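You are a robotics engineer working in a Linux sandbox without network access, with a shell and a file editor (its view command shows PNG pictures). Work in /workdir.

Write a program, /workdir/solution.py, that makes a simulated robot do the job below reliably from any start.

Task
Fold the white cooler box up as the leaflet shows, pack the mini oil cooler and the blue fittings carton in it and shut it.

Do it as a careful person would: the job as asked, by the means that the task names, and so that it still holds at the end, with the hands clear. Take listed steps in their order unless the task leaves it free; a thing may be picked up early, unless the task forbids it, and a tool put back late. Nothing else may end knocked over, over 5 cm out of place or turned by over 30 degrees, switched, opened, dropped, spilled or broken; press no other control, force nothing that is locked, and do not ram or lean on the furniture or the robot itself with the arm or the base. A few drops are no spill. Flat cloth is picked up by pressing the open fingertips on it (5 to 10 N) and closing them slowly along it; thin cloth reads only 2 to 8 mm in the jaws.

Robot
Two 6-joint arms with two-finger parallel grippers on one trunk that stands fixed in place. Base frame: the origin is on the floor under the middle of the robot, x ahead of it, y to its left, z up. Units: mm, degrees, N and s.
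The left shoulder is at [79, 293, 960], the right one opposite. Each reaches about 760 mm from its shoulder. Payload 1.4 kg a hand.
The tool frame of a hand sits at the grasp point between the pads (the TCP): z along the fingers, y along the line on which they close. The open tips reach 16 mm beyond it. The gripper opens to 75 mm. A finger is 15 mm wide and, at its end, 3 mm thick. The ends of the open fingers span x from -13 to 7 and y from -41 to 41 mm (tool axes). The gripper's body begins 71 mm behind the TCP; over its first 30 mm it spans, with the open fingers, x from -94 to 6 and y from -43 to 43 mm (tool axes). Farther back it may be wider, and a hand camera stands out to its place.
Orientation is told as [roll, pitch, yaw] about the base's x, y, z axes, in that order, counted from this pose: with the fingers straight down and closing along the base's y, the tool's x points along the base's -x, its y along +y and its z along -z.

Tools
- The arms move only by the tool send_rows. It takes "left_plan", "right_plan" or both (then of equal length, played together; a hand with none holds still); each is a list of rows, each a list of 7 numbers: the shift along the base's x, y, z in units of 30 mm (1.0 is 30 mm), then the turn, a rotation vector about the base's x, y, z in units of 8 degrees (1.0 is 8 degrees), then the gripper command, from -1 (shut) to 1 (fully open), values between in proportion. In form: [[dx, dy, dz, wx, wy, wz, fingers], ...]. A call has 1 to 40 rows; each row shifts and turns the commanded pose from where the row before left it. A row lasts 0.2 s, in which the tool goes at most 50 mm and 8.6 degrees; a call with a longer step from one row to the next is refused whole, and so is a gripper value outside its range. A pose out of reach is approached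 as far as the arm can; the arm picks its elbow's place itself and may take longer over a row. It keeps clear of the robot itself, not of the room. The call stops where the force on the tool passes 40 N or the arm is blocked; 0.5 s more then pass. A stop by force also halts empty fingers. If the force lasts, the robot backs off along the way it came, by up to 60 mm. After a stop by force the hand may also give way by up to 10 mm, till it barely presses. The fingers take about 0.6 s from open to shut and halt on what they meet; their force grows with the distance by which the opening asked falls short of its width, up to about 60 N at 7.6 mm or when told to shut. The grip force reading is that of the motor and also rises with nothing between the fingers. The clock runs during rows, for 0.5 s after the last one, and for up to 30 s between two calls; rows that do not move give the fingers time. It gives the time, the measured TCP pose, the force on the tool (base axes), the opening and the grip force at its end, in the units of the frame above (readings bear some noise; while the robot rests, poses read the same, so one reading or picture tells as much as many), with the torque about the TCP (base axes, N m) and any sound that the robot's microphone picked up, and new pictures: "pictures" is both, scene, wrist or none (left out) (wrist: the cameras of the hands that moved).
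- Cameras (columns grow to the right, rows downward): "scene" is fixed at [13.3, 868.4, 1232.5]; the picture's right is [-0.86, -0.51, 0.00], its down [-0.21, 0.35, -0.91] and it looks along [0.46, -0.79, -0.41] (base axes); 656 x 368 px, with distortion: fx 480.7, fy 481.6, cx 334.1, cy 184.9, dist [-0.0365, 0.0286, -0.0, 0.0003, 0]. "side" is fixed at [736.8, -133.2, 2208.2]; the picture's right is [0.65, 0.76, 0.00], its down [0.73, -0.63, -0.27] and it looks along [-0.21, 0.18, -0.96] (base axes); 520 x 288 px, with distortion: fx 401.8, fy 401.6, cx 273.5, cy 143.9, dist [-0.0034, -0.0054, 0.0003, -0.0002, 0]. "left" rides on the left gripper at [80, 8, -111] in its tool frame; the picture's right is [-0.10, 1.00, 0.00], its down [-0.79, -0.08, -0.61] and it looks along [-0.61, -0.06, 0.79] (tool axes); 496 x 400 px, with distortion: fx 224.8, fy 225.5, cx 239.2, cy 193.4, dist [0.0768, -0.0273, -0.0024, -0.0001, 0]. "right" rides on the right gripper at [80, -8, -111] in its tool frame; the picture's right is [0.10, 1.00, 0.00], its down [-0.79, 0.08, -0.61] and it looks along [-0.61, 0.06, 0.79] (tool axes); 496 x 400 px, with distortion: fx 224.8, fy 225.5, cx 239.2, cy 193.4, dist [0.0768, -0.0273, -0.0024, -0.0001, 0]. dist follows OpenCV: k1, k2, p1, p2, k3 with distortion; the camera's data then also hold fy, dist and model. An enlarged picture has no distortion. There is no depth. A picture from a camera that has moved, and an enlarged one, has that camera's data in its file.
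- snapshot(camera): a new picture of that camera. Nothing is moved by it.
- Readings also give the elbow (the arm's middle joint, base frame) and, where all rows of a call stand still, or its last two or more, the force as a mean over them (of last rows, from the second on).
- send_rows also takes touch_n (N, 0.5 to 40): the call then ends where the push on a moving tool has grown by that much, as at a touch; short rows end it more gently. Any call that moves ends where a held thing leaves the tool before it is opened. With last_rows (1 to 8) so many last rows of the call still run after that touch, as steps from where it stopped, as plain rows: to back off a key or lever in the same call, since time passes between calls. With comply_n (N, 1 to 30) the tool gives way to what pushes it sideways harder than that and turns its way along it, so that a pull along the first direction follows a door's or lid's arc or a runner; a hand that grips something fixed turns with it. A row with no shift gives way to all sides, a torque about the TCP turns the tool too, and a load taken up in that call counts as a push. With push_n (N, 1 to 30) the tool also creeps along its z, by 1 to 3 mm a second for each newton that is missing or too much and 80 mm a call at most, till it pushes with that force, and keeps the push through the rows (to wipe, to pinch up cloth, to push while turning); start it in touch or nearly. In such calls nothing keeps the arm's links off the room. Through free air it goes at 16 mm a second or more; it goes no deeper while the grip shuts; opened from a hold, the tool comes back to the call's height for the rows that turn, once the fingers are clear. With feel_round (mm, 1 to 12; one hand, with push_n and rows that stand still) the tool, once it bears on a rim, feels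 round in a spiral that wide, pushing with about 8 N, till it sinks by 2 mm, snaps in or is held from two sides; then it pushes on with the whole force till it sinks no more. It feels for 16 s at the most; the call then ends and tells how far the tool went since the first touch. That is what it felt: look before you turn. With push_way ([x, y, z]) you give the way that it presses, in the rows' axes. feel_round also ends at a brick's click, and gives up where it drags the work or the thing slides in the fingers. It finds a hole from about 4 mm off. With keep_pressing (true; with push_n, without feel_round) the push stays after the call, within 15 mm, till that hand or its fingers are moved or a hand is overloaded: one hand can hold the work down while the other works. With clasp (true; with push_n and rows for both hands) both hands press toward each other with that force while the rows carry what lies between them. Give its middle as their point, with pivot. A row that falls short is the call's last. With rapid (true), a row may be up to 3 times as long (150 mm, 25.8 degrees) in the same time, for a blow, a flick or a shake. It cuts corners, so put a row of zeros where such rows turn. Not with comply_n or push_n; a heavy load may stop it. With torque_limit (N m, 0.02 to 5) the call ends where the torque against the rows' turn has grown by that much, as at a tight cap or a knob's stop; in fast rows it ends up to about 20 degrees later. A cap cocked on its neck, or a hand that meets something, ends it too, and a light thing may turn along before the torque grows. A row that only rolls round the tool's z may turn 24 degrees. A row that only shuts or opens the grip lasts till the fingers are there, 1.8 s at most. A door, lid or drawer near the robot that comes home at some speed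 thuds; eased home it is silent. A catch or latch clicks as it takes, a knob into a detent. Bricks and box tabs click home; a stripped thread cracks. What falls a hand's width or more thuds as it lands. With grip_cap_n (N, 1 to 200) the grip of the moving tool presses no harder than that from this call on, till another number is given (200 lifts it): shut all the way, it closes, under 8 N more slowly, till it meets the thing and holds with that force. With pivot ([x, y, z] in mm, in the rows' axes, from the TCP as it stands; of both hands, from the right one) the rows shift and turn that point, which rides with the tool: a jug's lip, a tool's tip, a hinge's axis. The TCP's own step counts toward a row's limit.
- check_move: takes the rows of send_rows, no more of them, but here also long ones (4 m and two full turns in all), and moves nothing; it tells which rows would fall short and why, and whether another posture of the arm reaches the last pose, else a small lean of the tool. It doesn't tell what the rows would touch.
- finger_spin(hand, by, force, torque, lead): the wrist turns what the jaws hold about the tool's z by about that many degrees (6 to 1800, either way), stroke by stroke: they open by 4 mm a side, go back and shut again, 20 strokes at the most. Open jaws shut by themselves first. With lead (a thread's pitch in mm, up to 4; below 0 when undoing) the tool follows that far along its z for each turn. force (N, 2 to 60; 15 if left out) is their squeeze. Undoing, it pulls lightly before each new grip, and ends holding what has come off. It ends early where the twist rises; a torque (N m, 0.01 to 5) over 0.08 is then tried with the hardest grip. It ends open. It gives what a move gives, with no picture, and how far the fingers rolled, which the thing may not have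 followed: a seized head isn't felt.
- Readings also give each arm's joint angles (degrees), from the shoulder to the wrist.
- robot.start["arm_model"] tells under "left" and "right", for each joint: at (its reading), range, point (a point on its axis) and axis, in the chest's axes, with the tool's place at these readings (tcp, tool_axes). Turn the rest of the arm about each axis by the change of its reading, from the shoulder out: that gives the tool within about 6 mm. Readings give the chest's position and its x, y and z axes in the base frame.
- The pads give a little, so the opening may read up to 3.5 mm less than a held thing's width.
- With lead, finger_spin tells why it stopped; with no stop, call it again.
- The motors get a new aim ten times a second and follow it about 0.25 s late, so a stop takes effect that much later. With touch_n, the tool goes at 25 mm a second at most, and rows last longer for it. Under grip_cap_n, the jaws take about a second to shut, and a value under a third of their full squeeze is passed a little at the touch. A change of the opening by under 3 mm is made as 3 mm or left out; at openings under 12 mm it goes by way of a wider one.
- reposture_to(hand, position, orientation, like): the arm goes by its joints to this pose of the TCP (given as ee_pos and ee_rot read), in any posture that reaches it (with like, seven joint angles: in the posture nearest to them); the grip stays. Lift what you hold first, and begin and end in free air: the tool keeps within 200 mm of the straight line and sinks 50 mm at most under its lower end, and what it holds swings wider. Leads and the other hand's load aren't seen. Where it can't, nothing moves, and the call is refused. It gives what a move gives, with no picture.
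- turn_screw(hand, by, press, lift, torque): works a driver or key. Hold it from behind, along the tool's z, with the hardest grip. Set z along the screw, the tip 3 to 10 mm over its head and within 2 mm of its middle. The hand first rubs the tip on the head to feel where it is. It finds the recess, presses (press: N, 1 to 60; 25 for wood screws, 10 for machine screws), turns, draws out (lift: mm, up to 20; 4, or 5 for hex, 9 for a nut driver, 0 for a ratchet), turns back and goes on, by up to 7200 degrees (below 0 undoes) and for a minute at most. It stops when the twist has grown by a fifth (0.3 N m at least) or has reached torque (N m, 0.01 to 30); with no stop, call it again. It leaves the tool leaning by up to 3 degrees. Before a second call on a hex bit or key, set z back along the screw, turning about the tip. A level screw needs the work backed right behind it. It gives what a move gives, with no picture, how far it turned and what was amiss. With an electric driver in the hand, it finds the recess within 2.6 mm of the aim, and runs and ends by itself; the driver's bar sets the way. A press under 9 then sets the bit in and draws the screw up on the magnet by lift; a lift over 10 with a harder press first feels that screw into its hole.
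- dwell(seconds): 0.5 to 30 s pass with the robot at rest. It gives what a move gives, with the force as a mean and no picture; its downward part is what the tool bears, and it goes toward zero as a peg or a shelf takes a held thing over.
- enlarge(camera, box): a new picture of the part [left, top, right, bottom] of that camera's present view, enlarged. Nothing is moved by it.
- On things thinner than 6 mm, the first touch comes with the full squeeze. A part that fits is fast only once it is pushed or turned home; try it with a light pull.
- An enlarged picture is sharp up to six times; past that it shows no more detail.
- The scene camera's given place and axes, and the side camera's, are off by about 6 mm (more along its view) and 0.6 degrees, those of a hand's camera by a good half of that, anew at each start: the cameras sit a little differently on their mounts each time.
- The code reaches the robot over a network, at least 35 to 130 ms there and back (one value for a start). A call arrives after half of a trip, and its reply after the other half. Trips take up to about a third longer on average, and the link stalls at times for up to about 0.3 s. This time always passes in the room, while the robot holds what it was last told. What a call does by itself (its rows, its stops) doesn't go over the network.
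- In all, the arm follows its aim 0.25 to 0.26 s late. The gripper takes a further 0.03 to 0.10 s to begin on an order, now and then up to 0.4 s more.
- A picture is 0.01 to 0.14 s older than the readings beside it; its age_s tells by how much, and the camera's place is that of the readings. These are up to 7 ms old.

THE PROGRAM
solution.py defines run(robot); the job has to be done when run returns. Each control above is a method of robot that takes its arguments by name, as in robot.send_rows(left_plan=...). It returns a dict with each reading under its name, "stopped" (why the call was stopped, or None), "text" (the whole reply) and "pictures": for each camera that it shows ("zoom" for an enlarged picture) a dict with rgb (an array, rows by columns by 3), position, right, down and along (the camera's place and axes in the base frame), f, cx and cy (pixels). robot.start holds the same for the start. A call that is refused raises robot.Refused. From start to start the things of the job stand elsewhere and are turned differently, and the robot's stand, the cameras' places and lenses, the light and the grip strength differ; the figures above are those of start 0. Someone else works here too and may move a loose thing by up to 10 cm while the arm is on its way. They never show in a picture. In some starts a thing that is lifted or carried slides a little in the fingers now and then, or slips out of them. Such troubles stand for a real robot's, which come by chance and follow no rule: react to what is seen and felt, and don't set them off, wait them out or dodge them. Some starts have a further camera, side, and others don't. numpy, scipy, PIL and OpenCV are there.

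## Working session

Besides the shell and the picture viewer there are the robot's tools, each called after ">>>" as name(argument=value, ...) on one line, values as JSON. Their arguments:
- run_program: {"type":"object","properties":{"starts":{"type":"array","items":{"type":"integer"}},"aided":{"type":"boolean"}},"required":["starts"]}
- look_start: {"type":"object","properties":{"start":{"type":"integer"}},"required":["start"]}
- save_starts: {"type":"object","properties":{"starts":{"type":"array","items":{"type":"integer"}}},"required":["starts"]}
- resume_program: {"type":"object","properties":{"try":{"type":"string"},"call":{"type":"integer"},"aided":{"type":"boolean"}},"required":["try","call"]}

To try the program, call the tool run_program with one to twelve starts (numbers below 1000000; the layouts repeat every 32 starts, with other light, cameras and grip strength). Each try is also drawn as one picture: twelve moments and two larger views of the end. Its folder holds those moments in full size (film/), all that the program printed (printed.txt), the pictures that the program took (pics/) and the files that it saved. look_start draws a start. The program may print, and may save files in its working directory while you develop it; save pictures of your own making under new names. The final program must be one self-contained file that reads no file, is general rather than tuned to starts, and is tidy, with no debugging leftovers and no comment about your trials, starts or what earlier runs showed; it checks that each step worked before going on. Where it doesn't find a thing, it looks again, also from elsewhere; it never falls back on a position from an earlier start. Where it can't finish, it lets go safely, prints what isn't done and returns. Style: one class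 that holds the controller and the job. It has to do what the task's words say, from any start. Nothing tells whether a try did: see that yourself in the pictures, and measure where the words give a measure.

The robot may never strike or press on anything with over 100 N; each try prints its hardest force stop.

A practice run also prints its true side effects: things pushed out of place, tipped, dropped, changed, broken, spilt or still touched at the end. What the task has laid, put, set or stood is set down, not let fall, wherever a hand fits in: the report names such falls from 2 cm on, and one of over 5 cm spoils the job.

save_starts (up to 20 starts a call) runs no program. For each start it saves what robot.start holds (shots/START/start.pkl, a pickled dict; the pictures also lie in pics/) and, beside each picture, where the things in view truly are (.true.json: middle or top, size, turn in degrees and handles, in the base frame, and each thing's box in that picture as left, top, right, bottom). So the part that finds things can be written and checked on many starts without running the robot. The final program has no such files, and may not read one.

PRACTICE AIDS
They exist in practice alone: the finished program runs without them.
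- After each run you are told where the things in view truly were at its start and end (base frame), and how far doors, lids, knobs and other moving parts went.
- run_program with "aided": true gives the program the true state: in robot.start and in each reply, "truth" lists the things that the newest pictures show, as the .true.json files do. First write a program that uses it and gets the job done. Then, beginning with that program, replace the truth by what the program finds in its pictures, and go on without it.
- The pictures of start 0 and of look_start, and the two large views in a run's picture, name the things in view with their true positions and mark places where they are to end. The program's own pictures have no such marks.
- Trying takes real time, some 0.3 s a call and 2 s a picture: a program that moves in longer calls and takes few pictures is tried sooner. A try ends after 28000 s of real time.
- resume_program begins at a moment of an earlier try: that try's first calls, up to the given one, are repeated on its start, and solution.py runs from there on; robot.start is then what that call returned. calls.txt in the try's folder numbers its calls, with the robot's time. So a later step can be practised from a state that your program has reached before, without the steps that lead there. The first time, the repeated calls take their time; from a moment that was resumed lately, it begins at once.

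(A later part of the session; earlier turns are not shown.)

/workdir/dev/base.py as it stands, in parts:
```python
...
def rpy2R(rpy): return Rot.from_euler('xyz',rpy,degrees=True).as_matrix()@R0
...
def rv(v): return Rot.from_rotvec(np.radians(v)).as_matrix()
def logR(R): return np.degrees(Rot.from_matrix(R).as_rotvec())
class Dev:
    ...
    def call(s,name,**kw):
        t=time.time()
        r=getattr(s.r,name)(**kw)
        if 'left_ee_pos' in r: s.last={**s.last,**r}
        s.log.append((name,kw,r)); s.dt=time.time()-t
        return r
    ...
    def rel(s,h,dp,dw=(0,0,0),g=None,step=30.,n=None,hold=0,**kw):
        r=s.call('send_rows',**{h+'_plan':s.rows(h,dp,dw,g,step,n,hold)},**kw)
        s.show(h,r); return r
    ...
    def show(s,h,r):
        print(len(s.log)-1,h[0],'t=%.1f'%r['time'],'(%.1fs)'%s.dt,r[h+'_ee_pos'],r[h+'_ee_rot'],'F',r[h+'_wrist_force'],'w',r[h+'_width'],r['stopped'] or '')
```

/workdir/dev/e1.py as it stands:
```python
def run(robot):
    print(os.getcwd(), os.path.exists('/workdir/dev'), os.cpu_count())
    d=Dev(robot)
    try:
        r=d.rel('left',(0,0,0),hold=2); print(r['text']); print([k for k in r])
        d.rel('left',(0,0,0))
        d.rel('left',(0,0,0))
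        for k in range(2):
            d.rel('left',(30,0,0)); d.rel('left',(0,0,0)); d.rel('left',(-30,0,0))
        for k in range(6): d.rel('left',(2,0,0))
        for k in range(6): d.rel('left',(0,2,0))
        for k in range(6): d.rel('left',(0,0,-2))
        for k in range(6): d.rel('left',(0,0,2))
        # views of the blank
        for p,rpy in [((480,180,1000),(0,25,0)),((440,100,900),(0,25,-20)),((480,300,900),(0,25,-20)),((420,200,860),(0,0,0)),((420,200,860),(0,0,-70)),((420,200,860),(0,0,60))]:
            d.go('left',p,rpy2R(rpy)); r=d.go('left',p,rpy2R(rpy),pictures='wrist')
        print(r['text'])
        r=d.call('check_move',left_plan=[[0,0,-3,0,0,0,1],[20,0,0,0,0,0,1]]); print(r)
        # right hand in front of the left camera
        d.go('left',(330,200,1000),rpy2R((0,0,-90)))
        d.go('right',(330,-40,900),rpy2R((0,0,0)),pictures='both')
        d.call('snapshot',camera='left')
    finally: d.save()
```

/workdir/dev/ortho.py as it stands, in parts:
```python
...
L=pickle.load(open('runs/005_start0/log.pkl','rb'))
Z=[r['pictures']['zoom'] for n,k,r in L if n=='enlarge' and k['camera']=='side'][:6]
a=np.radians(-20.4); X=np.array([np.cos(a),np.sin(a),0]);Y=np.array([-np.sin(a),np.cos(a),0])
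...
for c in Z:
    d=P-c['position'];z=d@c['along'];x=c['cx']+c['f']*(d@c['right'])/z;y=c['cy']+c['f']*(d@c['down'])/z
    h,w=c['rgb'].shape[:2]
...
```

View /workdir/dev/ortho.png

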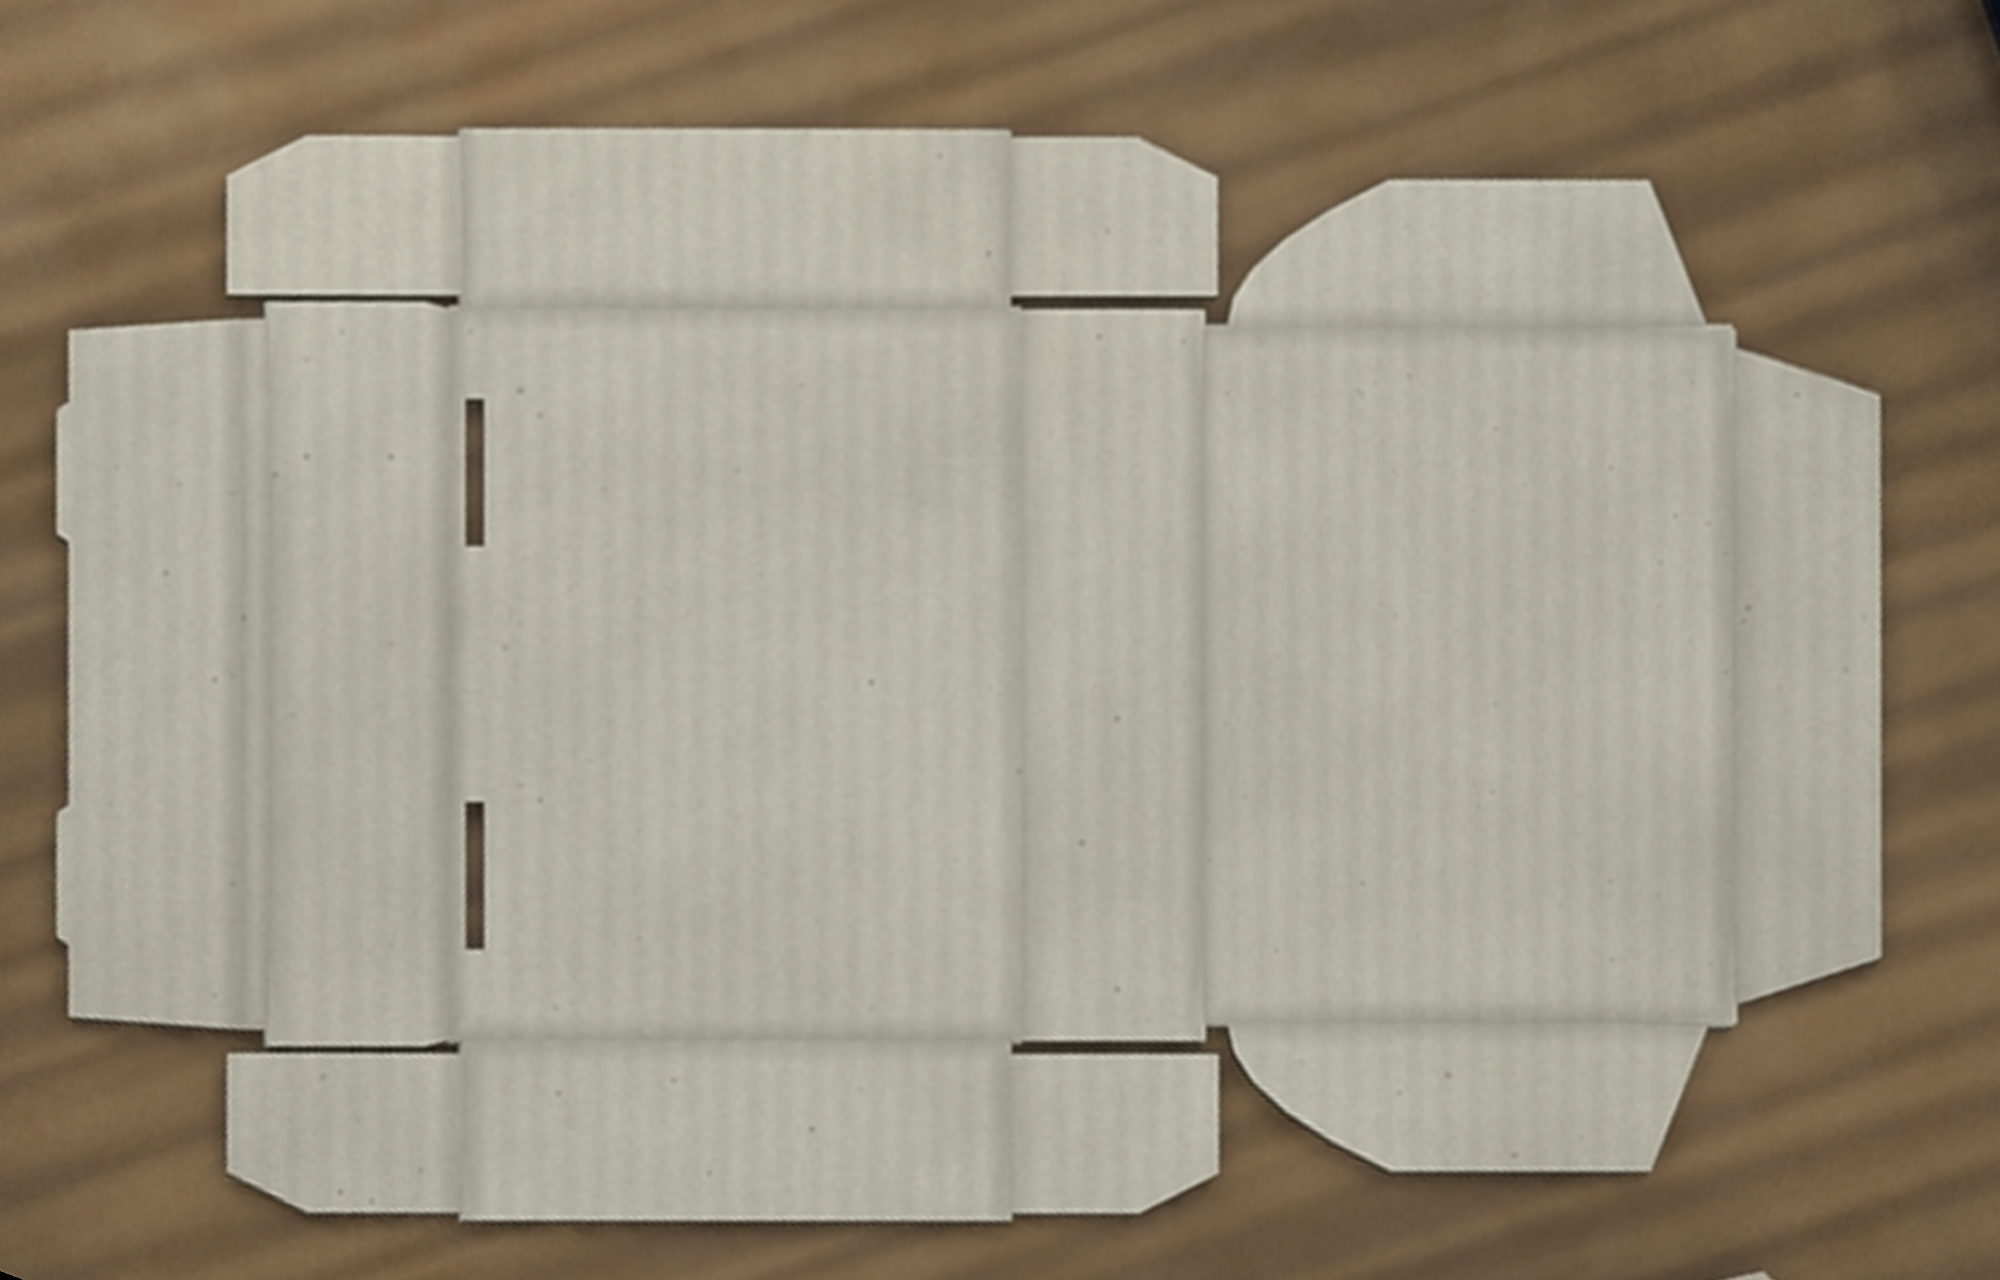

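```bash
cd /workdir; python3 - <<'EOF'
import pickle, json, glob, numpy as np, collections
acc=collections.defaultdict(list)
for s in list(range(20))+list(range(32,52)):
    T={}
    for f in glob.glob(f'shots/{s}/pics/*.true.json'):
        for t in json.load(open(f))['things']: T[t['name'].replace('white cooler box','').strip()]=t
    b=T['']; c=np.array(b['centre'][:2]); a=np.radians(b['yaw'])
    # refine yaw from far points on the axis
    for it in range(1):
        pts=[np.array(T[n]['centre'][:2])-c for n in('lid','lid flap','back wall') if n in T]+[c-np.array(T[n]['centre'][:2]) for n in('inner wall','wall top','front wall') if n in T]
        if not pts: continue
        v=sum(p*np.linalg.norm(p) for p in pts); a=np.arctan2(-v[0],v[1])
    R=np.array([[np.cos(a),np.sin(a)],[-np.sin(a),np.cos(a)]])
    for n,t in T.items():
        if 'pivot' in t:
            k=n.replace('left ','').replace('right ','')
            p=R@(np.array(t['pivot'][:2])-c); q=R@(np.array(t['centre'][:2])-c)
            acc[k].append([abs(p[0]),p[1],abs(q[0]),q[1],t['shut_open'][0]])
for k,v in acc.items(): print(k,len(v),np.mean(v,0).round(2))
import sys; sys.path.insert(0,'dev')
from base import *
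L=pickle.load(open('runs/004_start0/log.pkl','rb'))
m=L[0][2]['arm_model']['left']
def fk(m,q):
    p=np.array(m['tcp']);R=np.array(m['tool_axes']).T
    for i in range(6,-1,-1):
        if i==2: continue
        Q=rv(np.array(m['axis'][i])*(q[i]-m['at'][i])); o=np.array(m['point'][i])
        p=o+Q@(p-o);R=Q@R
    return p,R
for n,k,r in L[33:]:
    if 'left_ee_pos' in r:
        p,R=fk(m,r['left_joint angles']); print(p+r['chest position']-r['left_ee_pos'],logR(R@rpy2R(r['left_ee_rot']).T))
np.set_printoptions(precision=2)
for s in (0,1,2):
  st=pickle.load(open(f'shots/{s}/start.pkl','rb'))
  for h in('left','right'):
    m=st['arm_model'][h]
    q=[0,0,0,90,0,90,0]
    out=[]
    for j in range(7):
        p=np.array(m['point'][j]);a=np.array(m['axis'][j])
        for i in range(j-1,-1,-1):
            Q=rv(np.array(m['axis'][i])*(q[i]-m['at'][i])); o=np.array(m['point'][i]); p=o+Q@(p-o);a=Q@a
        out.append((p.round(1).tolist(),a.round(2).tolist()))
    if s==0: print(h,out)
    c=st['pictures'][h]; R=rpy2R(st[h+'_ee_rot'])
    print(fk(m,q)[0],fk(m,q)[1].ravel(),R.T@(c['position']-st[h+'_ee_pos']),(R.T@np.c_[c['right'],c['down'],c['along']]).T.ravel().round(3).tolist(),c['f'],c['cx'],c['cy'],c['dist'].tolist())
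EOF
```

```text
side 70 [ 9.1520e+01 -1.3000e-01  1.1408e+02 -5.0000e-02  9.0000e+01]
front ear 65 [114.71 -68.29 114.07 -96.81  90.  ]
back ear 71 [114.73  68.09 113.92  93.51  90.  ]
front wall 37 [  0.31 -71.68   0.3  -94.39  90.  ]
wall top 37 [   0.33 -116.75    0.31 -120.15   90.  ]
inner wall 33 [   0.27 -123.51    0.25 -145.72   90.  ]
back wall 32 [ 0.35 71.49  0.33 94.36 90.  ]
lid wing 43 [ 87.05 183.3  103.99 186.02  90.  ]
lid 31 [  0.27 116.44   0.36 183.25  90.  ]
lid flap 8 [1.0000e-01 2.4971e+02 2.0000e-01 2.6776e+02 9.0000e+01]
[ 0.4 -0.3 -0.1] [-0. -0.  0.]
[-0.1 -0.  -0.5] [ 0.   0.1 -0. ]
[-0.   0.2 -0. ] [-0.  0. -0.]
[ 0.1 -0.  -0.1] [ 0.  0. -0.]
[ 0.5  0.3 -0.5] [-0.1  0.1  0. ]
[ 0.2 -0.1 -0.6] [ 0.1 -0.  -0.1]
[ 0.  -0.1 -0.2] [-0.   0.1 -0.1]
[-0.1 -0.1 -0.5] [-0.   0.1  0. ]
[-0.3  0.5 -0.2] [0.  0.1 0. ]
[-0.1  0.5 -0.1] [0.1 0.  0.1]
[ 0.4  0.4 -0.3] [ 0. -0. -0.]
[ 0.1  0.2 -0.3] [-0.   0.1 -0. ]
[ 0.5 -0.1  0.2] [-0. -0.  0.]
[ 0.3 -0.3 -0.6] [-0.   0.1  0. ]
[ 0.1 -0.2 -0.3] [ 0.   0.  -0.1]
left [([60.0, 300.0, -40.9], [0.0, 0.0, -1.0]), ([80.0, 299.9, 0.0], [0.0, 1.0, 0.0]), ([80.0, 299.9, 0.0], [0.0, 0.0, 0.0]), ([80.0, 300.0, 264.0], [0.0, 1.0, 0.0]), ([325.1, 300.0, 323.9], [0.0, 1.0, 0.0]), ([399.0, 300.0, 363.4], [0.0, -0.0, 1.0]), ([434.4, 300.0, 324.0], [-1.0, 0.0, 0.0])]
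[565.31 300.04 279.9 ] [-0.  0.  1.  0.  1. -0. -1. -0. -0.] [  79.92    6.62 -110.46] [-0.099, 0.995, 0.0, -0.787, -0.078, -0.612, -0.609, -0.061, 0.791] 224.8 239.2 193.4 [0.0768, -0.0273, -0.0024, -0.0001, 0.0]
right [([60.0, -300.0, -40.9], [0.0, 0.0, 1.0]), ([80.0, -300.0, 0.0], [-0.0, 1.0, 0.0]), ([80.0, -300.0, 0.0], [0.0, 0.0, 0.0]), ([80.0, -300.0, 264.0], [-0.0, 1.0, 0.0]), ([325.0, -300.0, 324.0], [-0.0, 1.0, -0.0]), ([399.0, -300.0, 363.5], [-0.0, 0.0, -1.0]), ([434.3, -300.0, 324.0], [1.0, -0.0, -0.0])]
[ 565.33 -299.98  280.05] [-0. -0.  1.  0.  1. -0. -1.  0. -0.] [  80.03   -7.92 -110.79] [0.095, 0.995, -0.0, -0.788, 0.075, -0.612, -0.609, 0.059, 0.791] 224.8 239.2 193.4 [0.0768, -0.0273, -0.0024, -0.0001, 0.0]
[565.21 300.1  279.93] [-0. -0.  1. -0.  1.  0. -1. -0. -0.] [  80.34    6.7  -110.48] [-0.099, 0.995, -0.0, -0.787, -0.078, -0.612, -0.609, -0.06, 0.791] 224.8 239.2 193.4 [0.0768, -0.0273, -0.0024, -0.0001, 0.0]
[ 565.35 -299.98  279.96] [-0. -0.  1.  0.  1.  0. -1.  0. -0.] [  80.48   -8.   -110.77] [0.097, 0.995, -0.001, -0.787, 0.076, -0.612, -0.609, 0.06, 0.791] 224.8 239.2 193.4 [0.0768, -0.0273, -0.0024, -0.0001, 0.0]
[565.27 300.01 279.94] [ 0. -0.  1. -0.  1.  0. -1.  0.  0.] [  79.14    6.91 -110.75] [-0.098, 0.995, 0.0, -0.787, -0.077, -0.612, -0.609, -0.06, 0.791] 224.8 239.2 193.4 [0.0768, -0.0273, -0.0024, -0.0001, 0.0]
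[ 565.28 -299.99  280.04] [ 0. -0.  1.  0.  1.  0. -1.  0.  0.] [  79.83   -8.02 -111.08] [0.098, 0.995, -0.001, -0.787, 0.077, -0.612, -0.609, 0.061, 0.791] 224.8 239.2 193.4 [0.0768, -0.0273, -0.0024, -0.0001, 0.0]
```

```bash
cd /workdir; cat > dev/geo.py <<'EOF'
import numpy as np, cv2
from scipy.spatial.transform import Rotation as Rot
from scipy.optimize import least_squares
R0=np.diag([-1.,1.,-1.])
def rpy2R(rpy): return Rot.from_euler('xyz',rpy,degrees=True).as_matrix()@R0
def R2rpy(R): return Rot.from_matrix(R@R0.T).as_euler('xyz',degrees=True)
def rv(v): return cv2.Rodrigues(np.radians(np.asarray(v,float)))[0]
def logR(R): return np.degrees(Rot.from_matrix(R).as_rotvec())
def TF(R=None,p=(0,0,0)):
    T=np.eye(4); T[:3,3]=p
    if R is not None: T[:3,:3]=R
    return T
def inv(T): return TF(T[:3,:3].T,-T[:3,:3].T@T[:3,3])
def ap(T,P): return np.asarray(P,float)@T[:3,:3].T+T[:3,3]
def about(p,w):
    R=rv(w); p=np.asarray(p,float); return TF(R,p-R@p)
def twist(x): return TF(rv(x[3:6]),x[:3])
def untwist(T): return np.r_[T[:3,3],logR(T[:3,:3])]
def unit(v): v=np.asarray(v,float); return v/np.linalg.norm(v)
def camT(c): return TF(np.c_[c['right'],c['down'],c['along']],c['position'])
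def project(c,Pc):
    z=np.maximum(Pc[...,2],1.); x=Pc[...,0]/z; y=Pc[...,1]/z
    if 'dist' in c:
        k1,k2,p1,p2,k3=c['dist']; r2=np.minimum(x*x+y*y,2.6); s=1+r2*(k1+r2*(k2+r2*k3))
        x,y=x*s+2*p1*x*y+p2*(r2+2*x*x),y*s+p1*(r2+2*y*y)+2*p2*x*y
    return np.stack([c['cx']+c['f']*x,c['cy']+c.get('fy',c['f'])*y],-1)
# ---- arm
AX=np.array([[0,0,1],[0,1,0],[0,1,0],[0,1,0],[0,0,-1],[1,0,0]],float)
PT=np.array([[0,0,0],[20,0,0],[20,0,264],[265,0,324],[339,0,324],[339,0,324]],float)
QZ=np.array([0,0,90,0,90,0.])
LO=np.array([-148,-88,2,-88,2,-118.]);HI=np.array([173,118,175,88,178,118.])
TOOL0=TF(np.array([[0,0,1],[0,1,0],[-1,0,0.]]),(505.3,0,280))
SG={'left':np.array([-1,1,1,1,-1,-1.]),'right':np.ones(6)}
BASE={'left':np.array([60,300,960.]),'right':np.array([60,-300,960.])}
def fk(h,q,links=False):
    T=TF(None,BASE[h]); L=[]
    for a,p,d in zip(AX,PT,(np.asarray(q)-QZ)*SG[h]):
        T=T@about(p,a*d); L.append(T)
    return (T@TOOL0,L) if links else T@TOOL0
def ik(h,T):
    R=T[:3,:3]; W=T[:3,3]-166.3*R[:,2]-44*R[:,0]-BASE[h]
    a=np.arctan2(W[1],W[0]); r=np.hypot(W[0],W[1])-20
    M=rv([0,0,-np.degrees(a)])@R@TOOL0[:3,:3].T
    z=M[:,0]; b=np.arcsin(np.clip(-z[1],-1,1)); pit=np.arctan2(-z[2],z[0])
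    if pit<-np.pi/2: pit+=2*np.pi
    N=(rv([0,np.degrees(pit),0])@rv([0,0,-np.degrees(b)])).T@M
    roll=np.arctan2(N[2,1],N[1,1])
    x=r-74*np.cos(pit); y=W[2]+74*np.sin(pit); d=np.hypot(x,y); l1,l2=264,np.hypot(245,60)
    c=(d*d-l1*l1-l2*l2)/(2*l1*l2)
    if abs(c)>1: return None
    e=np.arccos(c); j2=np.arctan2(x,y)-np.arctan2(l2*np.sin(e),l1+l2*np.cos(e)); j3=e-np.arctan2(245,60)
    return np.degrees([a,j2,j3,pit-j2-j3,b,roll])*SG[h]+QZ
def margin(h,T):
    q=ik(h,T)
    return -99 if q is None else min((q-LO).min(),(HI-q).min(),q[2]-20)
def joints(r,h): return np.delete(r[h+'_joint angles'],2)
def toolT(r,h): return TF(rpy2R(r[h+'_ee_rot']),r[h+'_ee_pos'])
# ---- blank outline (right half)
HALF=[(0,-166.6),(33,-166.6),(35.3,-169.6),(65.5,-169.6),(68,-166.6),(85.4,-166.6),(88.3,-123.6),(88.5,-116.8),(92.9,-116.8),None,
      (95,-127),(124.4,-127),(134.4,-107),(134.4,-68.6),(136.5,-68.6),(136.5,68.6),(134.4,68.6),(134.4,101),(124.3,120.4),(95,120.4),None,
      (87.4,123.3),(94.4,124.7),(100.2,128.3),(109,137.3),(116.3,148.7),(123.8,163.5),(123.8,228.2),(87.4,243),(87.4,250),(81.5,250),(70,286),(0,286),None,
      (31.7,-68),(31.7,-62.7),(69,-62.7),(69,-68),(31.7,-68),None,(95,68.6),(95,120.4)][:-3]
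def outline(step=4.):
    P=[];N=[]
    for sg in(1,-1):
        for a,b in zip(HALF,HALF[1:]):
            if a is None or b is None: continue
            a=np.array(a,float);b=np.array(b,float);L=np.linalg.norm(b-a)
            if L<5.5: continue
            n=max(1,int((L-3)/step)); t=(b-a)/L
            for s in (np.arange(n)+.5)/n*(L-3)+1.5:
                P.append([(a+t*s)[0]*sg,(a+t*s)[1],1.5]);N.append([t[1]*sg,-t[0],0])
    return np.array(P),np.array(N)
OP,ON=outline()
def find_edges(img,uv,n,reach):
    s=np.arange(-reach-2,reach+2.01,.5)
    X=uv[:,None,:]+n[:,None,:]*s[None,:,None]
    v=cv2.remap(img,X[...,0].astype('f4'),X[...,1].astype('f4'),cv2.INTER_LINEAR,borderMode=cv2.BORDER_REPLICATE)
    g=(v[:,:-4]-v[:,4:])
    sc=g*np.exp(-.5*(s[2:-2]/(1.5*reach))**2)
    k=np.clip(sc.argmax(1),1,g.shape[1]-2); i=np.arange(len(k))
    a,b,c=g[i,k-1],g[i,k],g[i,k+1]
    off=s[2:-2][k]+.5*np.clip(.5*(a-c)/np.minimum(a-2*b+c,-1e-6),-1,1)
    return off,b,v[i,k],v[i,k+4]
def fit_flat(c,Tcb,reaches=(25,14,8,4,2.5,2.5),mask=None):
    """pose of blank in the camera frame"""
    img=cv2.GaussianBlur(c['rgb'][...,2].astype('f4'),(0,0),.7); h,w=img.shape
    white=np.percentile(img,85)
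    for reach in reaches:
        Pc=ap(Tcb,OP); uv=project(c,Pc); tg=np.cross([0,0,1.],ON)
        t=project(c,ap(Tcb,OP+tg*.5))-uv; t/=np.linalg.norm(t,axis=1)[:,None]+1e-9
        n=np.c_[t[:,1],-t[:,0]]; n*=np.sign(((project(c,ap(Tcb,OP+ON*.5))-uv)*n).sum(1))[:,None]
        ok=(Pc[:,2]>30)&(uv[:,0]>3)&(uv[:,0]<w-4)&(uv[:,1]>3)&(uv[:,1]<h-4)&(np.hypot(Pc[:,0],Pc[:,1])<1.6*Pc[:,2])
        off,g,vi,vo=find_edges(img,uv,n,reach)
        tgt=uv+n*off[:,None]
        if mask is not None:
            q=np.clip(tgt.round().astype(int),0,[w-1,h-1]); ok&=~mask[q[:,1],q[:,0]]
        vis=ok.sum()
        ok&=(g>.13*white)&(vi>.55*white)
        if ok.sum()<15: return Tcb,0,9,None
        cen=OP[ok].mean(0); C=TF(None,cen)
        f=lambda x: ((project(c,ap(Tcb@C@twist(x)@inv(C),OP[ok]))-tgt[ok])*n[ok]).sum(1)
        r=least_squares(f,np.zeros(6),loss='cauchy',f_scale=max(.3,reach/6),max_nfev=15)
        Tcb=Tcb@C@twist(r.x)@inv(C)
    good=abs(r.fun)<.7
    return Tcb,int(good.sum()),float(np.median(abs(r.fun))),(OP[ok][good],tgt[ok][good],n[ok][good])
def finger_mask(c,width,Tct,grow=3):
    h,w=c['rgb'].shape[:2]; m=np.zeros((h,w),'u1')
    for sg in(1,-1):
        for part in ([(x,y,z) for x,y,z in [(6.5,0,16),(-5,0,16),(6.5,3,16),(-5,3,16),(6.5,0,-10),(6.5,7,-10),(-30,0,-10),(-30,5,-10)]],
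                     [(6.5,0,-10),(6.5,7,-10),(-30,0,-10),(-30,5,-10),(6.5,0,-62),(6.5,23,-62),(6.5,23,-48),(-94,0,-62),(-94,10,-62)]):
            P=np.array(part,float);P[:,1]=sg*(P[:,1]+width/2)
            cv2.fillConvexPoly(m,cv2.convexHull(project(c,ap(Tct,P)).round().astype('i4')),1)
    P=np.array([(x,y,z) for x in(6,-94) for y in(-45,45) for z in(-60,-100)],float)
    cv2.fillConvexPoly(m,cv2.convexHull(project(c,ap(Tct,P)).round().astype('i4')),1)
    return cv2.dilate(m,np.ones((2*grow+1,)*2,'u1'))>0
def boxT(x,y,yaw,z=741.5): return TF(rv([0,0,yaw]),(x,y,z))
def truth_box(tr):
    T={t['name'].replace('white cooler box','').strip():t for t in tr}
    return T
EOF
cat > dev/t1.py <<'EOF'
import sys; sys.path.insert(0,'dev')
from geo import *
import pickle
np.set_printoptions(precision=2,suppress=True,linewidth=200)
L=pickle.load(open('runs/004_start0/log.pkl','rb'))
B=boxT(494,169.2,-20.4)
ims=[]
for n,k,r in L:
    for h in('left','right'):
        if h in r.get('pictures',{}) and h+'_ee_pos' in r:
            c=r['pictures'][h]; T=toolT(r,h); q=joints(r,h)
            Tct=inv(camT(c))@T
            m=finger_mask(c,r[h+'_width'],Tct)
            Tcb,ng,e,_=fit_flat(c,inv(camT(c))@B,mask=m)
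            Tt=B@inv(Tcb)@Tct
            print(h,q,abs(ik(h,T)-q).max().round(2),ng,round(e,2),Tt[:3,3]-T[:3,3],logR(Tt[:3,:3]@T[:3,:3].T), (ik(h,Tt) if ik(h,Tt) is not None else q)-ik(h,T))
            im=c['rgb'].copy(); im[m]//=2
            for u in project(c,ap(Tcb,OP)).round().astype(int): cv2.circle(im,tuple(np.clip(u,-9,999).tolist()),1,(255,0,0),-1)
            ims.append(im)
cv2.imwrite('dev/m1.png',np.vstack([np.hstack(ims[:3]),np.hstack(ims[-3:])])[...,::-1])
EOF
python3 dev/t1.py
```

```text
left [20.  19.  88.3 72.3 89.8 20. ] 0.07 271 0.08 [ 0.88  1.56 -1.9 ] [-1.4  -1.89 -1.77] [-0.42 -1.93  2.71 -3.02 -0.73 -2.17]
right [-26.7   6.8 104.3  69.8  90.6 -26.5] 0.09 112 0.08 [-4.31 10.22  0.75] [1.59 2.19 0.34] [ 1.19  0.6  -0.37  2.44 -0.5   0.84]
left [16.2 34.2 63.9 87.6 88.5 16.2] 0.07 278 0.1 [ 1.48  0.24 -3.11] [-1.46 -2.24 -1.87] [-0.15 -2.36  3.86 -3.99 -0.61 -2.07]
left [16.5 35.6 63.5 87.5 88.2 15.5] 0.09 273 0.09 [ 2.11  2.23 -3.18] [-1.51 -2.14 -1.55] [-0.49 -2.28  3.77 -3.9  -0.65 -2.12]
left [15.1 38.3 62.  87.8 88.3 12.2] 0.09 272 0.08 [ 2.    0.25 -3.68] [-1.6  -2.21 -1.79] [-0.21 -2.25  3.85 -4.07 -0.73 -2.1 ]
left [13.8 36.2 84.6 59.4 90.  13.8] 0.08 255 0.12 [ 1.    0.16 -2.29] [-1.38 -1.77 -2.05] [-0.23 -1.5   2.72 -3.25 -0.96 -2.26]
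left [ 20.7  32.5  90.3  57.1  89.8 -49.3] 0.07 159 0.09 [ 2.3  -2.04 -2.27] [-1.57 -1.72 -1.53] [-0.11 -1.41  2.46 -3.19 -0.9  -1.62]
left [ 9.4 29.6 94.6 55.7 90.4 69.2] 0.13 121 0.1 [-2.35  0.85  0.16] [-0.9  -1.73 -2.01] [-0.26 -1.81  2.75 -2.8  -0.64 -2.26]
right [39.4 31.3 82.  65.8 89.5 39.2] 0.07 207 0.07 [ 0.1  -4.   -4.01] [-1.97  1.74  0.47] [-0.23  2.22 -2.24  2.62  0.43 -0.7 ]
```

View /workdir/dev/m1.png

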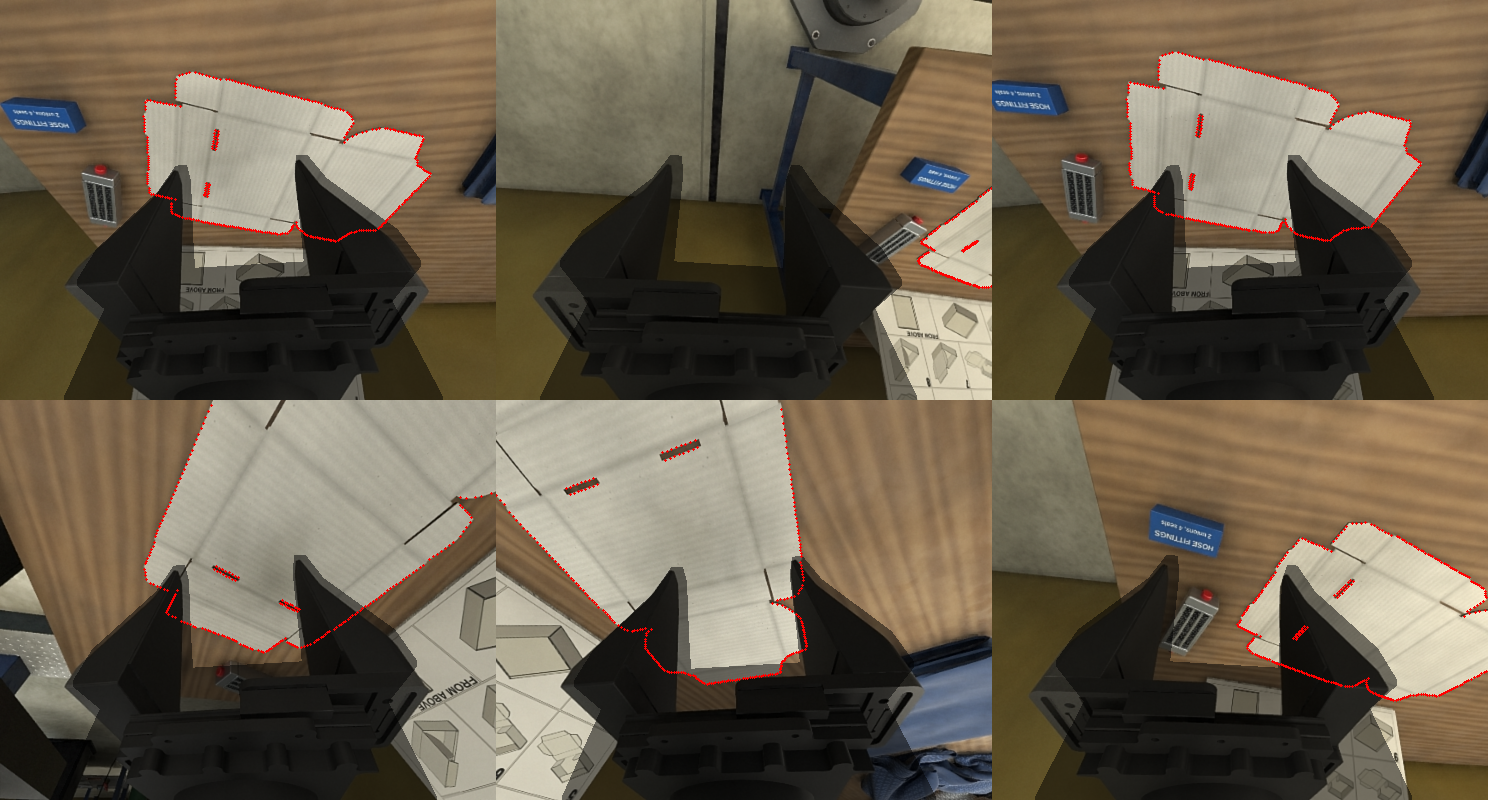

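```bash
cd /workdir; cat > dev/ctl.py <<'EOF'
import pickle,time
from geo import *
np.set_printoptions(precision=1,suppress=True,linewidth=200)
H=('left','right')
SHORT={'left side':'LS','right side':'RS','left front ear':'LF','right front ear':'RF','left back ear':'LB','right back ear':'RB','front wall':'FW','wall top':'WT','inner wall':'IW','back wall':'BW','lid':'LID','left lid wing':'LW','right lid wing':'RW','lid flap':'TK'}
def lerp(A,B,s):
    return TF(rv(logR(B[:3,:3]@A[:3,:3].T)*s)@A[:3,:3],A[:3,3]*(1-s)+B[:3,3]*s)
def frame(z,x=None,y=None):
    z=unit(z)
    if x is None: x=np.cross(y,z)
    x=unit(np.asarray(x,float)-z*(z@np.asarray(x,float))); return np.c_[x,np.cross(z,x),z]
class Ctl:
    def __init__(s,robot):
        s.r=robot; s.last=dict(robot.start); s.log=[('start',{},robot.start,{})]
        s.g={h:robot.start[h+'_width'] for h in H}
        s.cmd={h:toolT(robot.start,h) for h in H}
        s.dR={h:np.eye(3) for h in H}; s.dp={h:np.zeros(3) for h in H}
        s.mount={}; s.ang={}; s.quiet=False; s.B=None
        s.see(robot.start)
    def see(s,r):
        if 'truth' not in r: return
        T=truth_box(r['truth']); s.T=T
        for n,k in SHORT.items():
            if n in T: s.ang[k]=T[n]['now']
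        if '' in T:
            b=T['']; c=np.array(b['centre'][:2]); a=b['yaw']; s.tb=(b['centre'],b['yaw'],b.get('tilt'))
            s.Bt=boxT(c[0],c[1],a)
    def call(s,name,**kw):
        r=getattr(s.r,name)(**kw)
        if 'left_ee_pos' in r: s.last.update(r)
        s.see(r)
        s.log.append((name,kw,r,{h:s.cmd[h].copy() for h in H}))
        return r
    def save(s): pickle.dump(s.log,open('log.pkl','wb'))
    def read(s,h): return toolT(s.last,h)
    def true(s,h,T=None):
        T=s.read(h) if T is None else T
        return TF(s.dR[h]@T[:3,:3],T[:3,3]+s.dp[h])
    def raw(s,h,T): return TF(s.dR[h].T@T[:3,:3],T[:3,3]-s.dp[h])
    def show(s,tag,hs=H):
        o='%d %s'%(len(s.log)-1,tag)
        for h in hs:
            T=s.true(h); T=inv(s.B)@T if s.B is not None else T
            o+=' %s%s F%s w%.1f'%(h[0],T[:3,3]+16*T[:3,2],np.array(s.last[h+'_wrist_force']),s.last[h+'_width'])
        o+=' '+' '.join('%s%.0f'%(k,v) for k,v in s.ang.items() if abs(v)>.6)+' B%s'%(s.tb,)
        if s.last.get('stopped'): o+=' STOP '+s.last['stopped']
        print(o.replace('.0,',',').replace('.0]',']').replace('  ',' '))
    def play(s,paths,grips=None,tag='',**kw):
        """paths: hand -> list of raw poses, one per row"""
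        n=max(len(p) for p in paths.values())
        for i0 in range(0,n,40):
            plans={}
            for h,P in paths.items():
                rows=[];A=s.cmd[h]
                for i in range(i0,min(n,i0+40)):
                    Bm=P[min(i,len(P)-1)]
                    if grips and h in grips: s.g[h]=grips[h][min(i,len(grips[h])-1)]
                    rows.append([float(v) for v in np.r_[(Bm[:3,3]-A[:3,3])/30,logR(Bm[:3,:3]@A[:3,:3].T)/8,np.clip(s.g[h]/37.5-1,-1,1)]]); A=Bm
                plans[h+'_plan']=rows; s.cmd[h]=A
            k=dict(kw)
            if i0+40<n: k.pop('pictures',None)
            r=s.call('send_rows',**plans,**k)
            odd=[(a,b) for a,b in r.items() if 'reach' in a or 'sound' in a or 'heard' in a]
            if odd: print('   !!',odd)
            if r['stopped'] or any('reach' in a for a,b in odd):
                for h in paths: s.cmd[h]=s.read(h)
                break
        if not s.quiet: s.show(tag,list(paths))
        return r
    def line(s,h,Ts,step=25.,turn=7.):
        A=s.cmd[h];P=[]
        for T in Ts:
            T=s.raw(h,T)
            n=max(1,int(np.ceil(max(np.linalg.norm(T[:3,3]-A[:3,3])/step,np.linalg.norm(logR(T[:3,:3]@A[:3,:3].T))/turn))))
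            P+=[lerp(A,T,(i+1)/n) for i in range(n)]; A=T
        return P
    def move(s,h,*Ts,step=25.,turn=7.,g=None,hold=0,**kw):
        P=s.line(h,Ts,step,turn) or [s.cmd[h]]; P+=[P[-1]]*hold
        return s.play({h:P},{h:[g]} if g is not None else None,**kw)
    def jline(s,h,T,step=40.):
        qa=ik(h,s.cmd[h]); qb=ik(h,s.raw(h,T)); n=1
        while True:
            P=[fk(h,qa+(qb-qa)*i/n) for i in range(n+1)]
            if all(np.linalg.norm(a[:3,3]-b[:3,3])<step and np.linalg.norm(logR(a[:3,:3]@b[:3,:3].T))<8 for a,b in zip(P,P[1:])): return P[1:]
            n+=1
    def jmove(s,h,T,g=None,hold=0,**kw):
        P=s.jline(h,T); P+=[P[-1]]*hold
        return s.play({h:P},{h:[g]} if g is not None else None,**kw)
    def tips(s,h):
        out=[]
        c=s.last['pictures'][h] if h in s.last.get('pictures',{}) else s.call('snapshot',camera=h)['pictures'][h]
        Tct=inv(camT(c))@s.read(h)
        for sg in(-1,1):
            u,v=project(c,ap(Tct,[6.5,sg*39,16]))
            z=s.call('enlarge',camera=h,box=[u-41,v-25,u+41,v+41])['pictures']['zoom']; out.append(z)
        return out
    def look(s,h,B=None,new=True):
        """flat blank: learn the arm's error against the box pose B"""
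        c=s.call('snapshot',camera=h)['pictures'][h] if new else s.last['pictures'][h]
        Tct=s.mount.get(h,inv(camT(c))@s.read(h)); B=s.B if B is None else B
        Tcb,ng,e,_=fit_flat(c,Tct@inv(s.true(h))@B,mask=finger_mask(c,s.last[h+'_width'],Tct))
        T=B@inv(Tcb)@Tct; Rd=s.read(h)
        if ng>40: s.dR[h]=T[:3,:3]@Rd[:3,:3].T; s.dp[h]=T[:3,3]-Rd[:3,3]
        print('   look',h,ng,'%.2f'%e,s.dp[h],logR(s.dR[h]))
EOF
cat > solution.py <<'EOF'
import sys; sys.path.insert(0,'/workdir/dev')
from ctl import *
def run(robot):
    d=Ctl(robot); d.quiet=True
    try:
        d.B=d.Bt; rng=np.random.default_rng(1)
        park={'left':TF(R0,(300,420,960)),'right':TF(R0,(300,-420,960))}
        for h in H: d.jmove(h,park[h],g=75)
        for h in H:
            sg=1 if h=='left' else -1
            c=d.B[:3,3]
            d.jmove(h,TF(R0,(c[0],c[1],860)),pictures='wrist'); d.tips(h)
            n=0
            while n<22:
                p=c+[rng.uniform(-90,130),sg*rng.uniform(-50,140),rng.uniform(70,130)]
                z=unit([rng.uniform(-.3,1.),-sg*rng.uniform(-.4,1.),-1]); a=rng.uniform(0,2*np.pi)
                T=TF(frame(z,[np.cos(a),np.sin(a),0]),p)
                cam=ap(T,[80,0,-111])
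                if margin(h,T)<6 or cam[2]<830 or cam[0]<230: continue
                ray=T[:3,:3]@[-.3,0,.95]; hit=ap(inv(d.B),cam+ray*(cam[2]-743)/-ray[2])
                if abs(hit[0])>130 or not -150<hit[1]<250: continue
                P=d.jline(h,T)
                if min(ap(t,[0,0,16])[2] for t in P)<785 or min(ap(t,[90,0,-120])[0] for t in P)<200 or max(t[0,3] for t in P)>640: continue
                d.jmove(h,T,pictures='wrist',hold=2 if n%2 else 0); n+=1
            d.jmove(h,TF(R0,(c[0],c[1],900))); d.jmove(h,park[h])
    finally: d.save()
EOF
```

```text
(no output)
```

>>> run_program(starts=[10,42], aided=true)

```text
start 10: the program crashed; ended at 2 s after 2 calls; force stops 0; side effects: none; picture: runs/006_start10/film.png
truly, at the start (base frame, mm): white cooler box middle [433.0, -16.0, 741.0], turned -72.0 degrees; mini oil cooler middle [583.0, -263.0, 753.0], turned 40.0 degrees; white cooler box inside top [435.0, -15.0, 743.0], turned -72.0 degrees; blue fittings carton middle [413.0, -254.0, 753.0], turned 122.0 degrees; folded blue t-shirt middle [482.0, 516.0, 769.0], turned -89.0 degrees; folded blue t-shirt middle [490.0, 507.0, 749.0], turned -91.0 degrees; white cooler box right front ear middle [377.0, -154.0, 741.0], turned to -0.0 degrees (shut 90.0, open 0.0); white cooler box inner wall middle [295.0, -61.0, 741.0], turned to 0.0 degrees (shut 90.0, open 0.0); white cooler box wall top middle [319.0, -53.0, 741.0], turned to -0.0 degrees (shut 90.0, open 0.0); white cooler box right side middle [469.0, -124.0, 741.0], turned to 0.0 degrees (shut 90.0, open 0.0); white cooler box front wall middle [344.0, -45.0, 741.0], turned to -0.0 degrees (shut 90.0, open 0.0); white cooler box left side middle [397.0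, 93.0, 741.0], turned to 0.0 degrees (shut 90.0, open 0.0); white cooler box left back ear middle [486.0, 122.0, 741.0], turned to 0.0 degrees (shut 90.0, open 0.0); white cooler box left front ear middle [306.0, 62.0, 741.0], turned to -0.0 degrees (shut 90.0, open 0.0); white cooler box right back ear middle [558.0, -94.0, 741.0], turned to 0.0 degrees (shut 90.0, open 0.0); white cooler box left lid wing middle [577.0, 142.0, 741.0], turned to 0.0 degrees (shut 90.0, open 0.0)
truly, at the end (base frame, mm): white cooler box middle [433.0, -16.0, 741.0], turned -72.0 degrees; mini oil cooler middle [583.0, -263.0, 753.0], turned 40.0 degrees; white cooler box inside top [435.0, -15.0, 743.0], turned -72.0 degrees; blue fittings carton middle [413.0, -254.0, 753.0], turned 122.0 degrees; folded blue t-shirt middle [482.0, 516.0, 769.0], turned -89.0 degrees; folded blue t-shirt middle [490.0, 507.0, 749.0], turned -91.0 degrees; white cooler box right front ear middle [377.0, -154.0, 741.0], turned to -0.0 degrees (shut 90.0, open 0.0); white cooler box left side middle [397.0, 93.0, 741.0], turned to 0.0 degrees (shut 90.0, open 0.0); white cooler box right side middle [469.0, -124.0, 741.0], turned to 0.0 degrees (shut 90.0, open 0.0); white cooler box left back ear middle [486.0, 122.0, 741.0], turned to 0.0 degrees (shut 90.0, open 0.0); white cooler box left front ear middle [306.0, 62.0, 741.0], turned to -0.0 degrees (shut 90.0, open 0.0); white cooler box inner wall middle [295.0, -61.0, 741.0], turned to 0.0 degrees (shut 90.0, open 0.0); white cooler box wall top middle [319.0, -53.0, 741.0], turned to -0.0 degrees (shut 90.0, open 0.0); white cooler box front wall middle [344.0, -45.0, 741.0], turned to -0.0 degrees (shut 90.0, open 0.0)
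truly, parts that move: white cooler box right front ear turns from 90 (shut) to 0 (open) degrees: -0 at the start, -0 to -0 on the way, -0 at the end; white cooler box inner wall turns from 90 (shut) to 0 (open) degrees: 0 at the start, 0 to 0 on the way, 0 at the end; white cooler box wall top turns from 90 (shut) to 0 (open) degrees: -0 at the start, -0 to -0 on the way, -0 at the end; white cooler box right side turns from 90 (shut) to 0 (open) degrees: 0 at the start, 0 to 0 on the way, 0 at the end; white cooler box front wall turns from 90 (shut) to 0 (open) degrees: -0 at the start, -0 to -0 on the way, -0 at the end; white cooler box left side turns from 90 (shut) to 0 (open) degrees: 0 at the start, 0 to 0 on the way, 0 at the end; white cooler box left back ear turns from 90 (shut) to 0 (open) degrees: 0 at the start, 0 to 0 on the way, 0 at the end; white cooler box left front ear turns from 90 (shut) to 0 (open) degrees: -0 at the start, -0 to -0 on the way, -0 at the end
Traceback (most recent call last):
  File "solution.py", line 12, in run
    d.jmove(h,TF(R0,(c[0],c[1],860)),pictures='wrist'); d.tips(h)
    ~~~~~~~^^^^^^^^^^^^^^^^^^^^^^^^^^^^^^^^^^^^^^^^^^^
  File "/workdir/dev/ctl.py", line 87, in jmove
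    P=s.jline(h,T); P+=[P[-1]]*hold
  File "/workdir/dev/ctl.py", line 83, in jline
    P=[fk(h,qa+(qb-qa)*i/n) for i in range(n+1)]
                ~~^~~
TypeError: unsupported operand type(s) for -: 'NoneType' and 'float'

start 42: the program crashed; ended at 4 s after 2 calls; force stops 0; side effects: none; picture: runs/006_start42/film.png
truly, at the start (base frame, mm): white cooler box middle [433.0, -16.0, 741.0], turned -72.0 degrees; mini oil cooler middle [583.0, -263.0, 753.0], turned 40.0 degrees; white cooler box inside top [435.0, -15.0, 743.0], turned -72.0 degrees; blue fittings carton middle [413.0, -254.0, 753.0], turned 122.0 degrees; white cooler box left front ear middle [306.0, 62.0, 741.0], turned to -0.0 degrees (shut 90.0, open 0.0); white cooler box inner wall middle [295.0, -61.0, 741.0], turned to 0.0 degrees (shut 90.0, open 0.0); white cooler box wall top middle [319.0, -53.0, 741.0], turned to -0.0 degrees (shut 90.0, open 0.0); white cooler box front wall middle [344.0, -45.0, 741.0], turned to -0.0 degrees (shut 90.0, open 0.0); white cooler box left side middle [397.0, 93.0, 741.0], turned to 0.0 degrees (shut 90.0, open 0.0); white cooler box right front ear middle [377.0, -154.0, 741.0], turned to -0.0 degrees (shut 90.0, open 0.0); white cooler box left back ear middle [486.0, 122.0, 741.0], turned to 0.0 degrees (shut 90.0, open 0.0); white cooler box right side middle [469.0, -124.0, 741.0], turned to 0.0 degrees (shut 90.0, open 0.0); white cooler box back wall middle [523.0, 14.0, 741.0], turned to -0.0 degrees (shut 90.0, open 0.0); white cooler box right back ear middle [558.0, -94.0, 741.0], turned to 0.0 degrees (shut 90.0, open 0.0); white cooler box left lid wing middle [577.0, 142.0, 741.0], turned to 0.0 degrees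 (shut 90.0, open 0.0); white cooler box lid middle [607.0, 42.0, 741.0], turned to -0.0 degrees (shut 90.0, open 0.0)
truly, at the end (base frame, mm): white cooler box middle [433.0, -16.0, 741.0], turned -72.0 degrees; mini oil cooler middle [583.0, -263.0, 753.0], turned 40.0 degrees; white cooler box inside top [435.0, -15.0, 743.0], turned -72.0 degrees; blue fittings carton middle [413.0, -254.0, 753.0], turned 122.0 degrees; folded blue t-shirt middle [482.0, 516.0, 769.0], turned -89.0 degrees; folded blue t-shirt middle [490.0, 507.0, 749.0], turned -91.0 degrees; white cooler box right front ear middle [377.0, -154.0, 741.0], turned to -0.0 degrees (shut 90.0, open 0.0); white cooler box right side middle [469.0, -124.0, 741.0], turned to 0.0 degrees (shut 90.0, open 0.0); white cooler box left side middle [397.0, 93.0, 741.0], turned to 0.0 degrees (shut 90.0, open 0.0); white cooler box left back ear middle [486.0, 122.0, 741.0], turned to 0.0 degrees (shut 90.0, open 0.0); white cooler box inner wall middle [295.0, -61.0, 741.0], turned to 0.0 degrees (shut 90.0, open 0.0); white cooler box left front ear middle [306.0, 62.0, 741.0], turned to -0.0 degrees (shut 90.0, open 0.0); white cooler box wall top middle [319.0, -53.0, 741.0], turned to -0.0 degrees (shut 90.0, open 0.0); white cooler box front wall middle [344.0, -45.0, 741.0], turned to -0.0 degrees (shut 90.0, open 0.0); white cooler box left lid wing middle [577.0, 142.0, 741.0], turned to 0.0 degrees (shut 90.0, open 0.0)
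truly, parts that move: white cooler box left front ear turns from 90 (shut) to 0 (open) degrees: -0 at the start, -0 to -0 on the way, -0 at the end; white cooler box inner wall turns from 90 (shut) to 0 (open) degrees: 0 at the start, 0 to 0 on the way, 0 at the end; white cooler box wall top turns from 90 (shut) to 0 (open) degrees: -0 at the start, -0 to -0 on the way, -0 at the end; white cooler box front wall turns from 90 (shut) to 0 (open) degrees: -0 at the start, -0 to -0 on the way, -0 at the end; white cooler box left side turns from 90 (shut) to 0 (open) degrees: 0 at the start, 0 to 0 on the way, 0 at the end; white cooler box right front ear turns from 90 (shut) to 0 (open) degrees: -0 at the start, -0 to -0 on the way, -0 at the end; white cooler box left back ear turns from 90 (shut) to 0 (open) degrees: 0 at the start, 0 to 0 on the way, 0 at the end; white cooler box right side turns from 90 (shut) to 0 (open) degrees: 0 at the start, 0 to 0 on the way, 0 at the end
Traceback (most recent call last):
  File "solution.py", line 12, in run
    d.jmove(h,TF(R0,(c[0],c[1],860)),pictures='wrist'); d.tips(h)
    ~~~~~~~^^^^^^^^^^^^^^^^^^^^^^^^^^^^^^^^^^^^^^^^^^^
  File "/workdir/dev/ctl.py", line 87, in jmove
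    P=s.jline(h,T); P+=[P[-1]]*hold
  File "/workdir/dev/ctl.py", line 83, in jline
    P=[fk(h,qa+(qb-qa)*i/n) for i in range(n+1)]
                ~~^~~
TypeError: unsupported operand type(s) for -: 'NoneType' and 'float'
```

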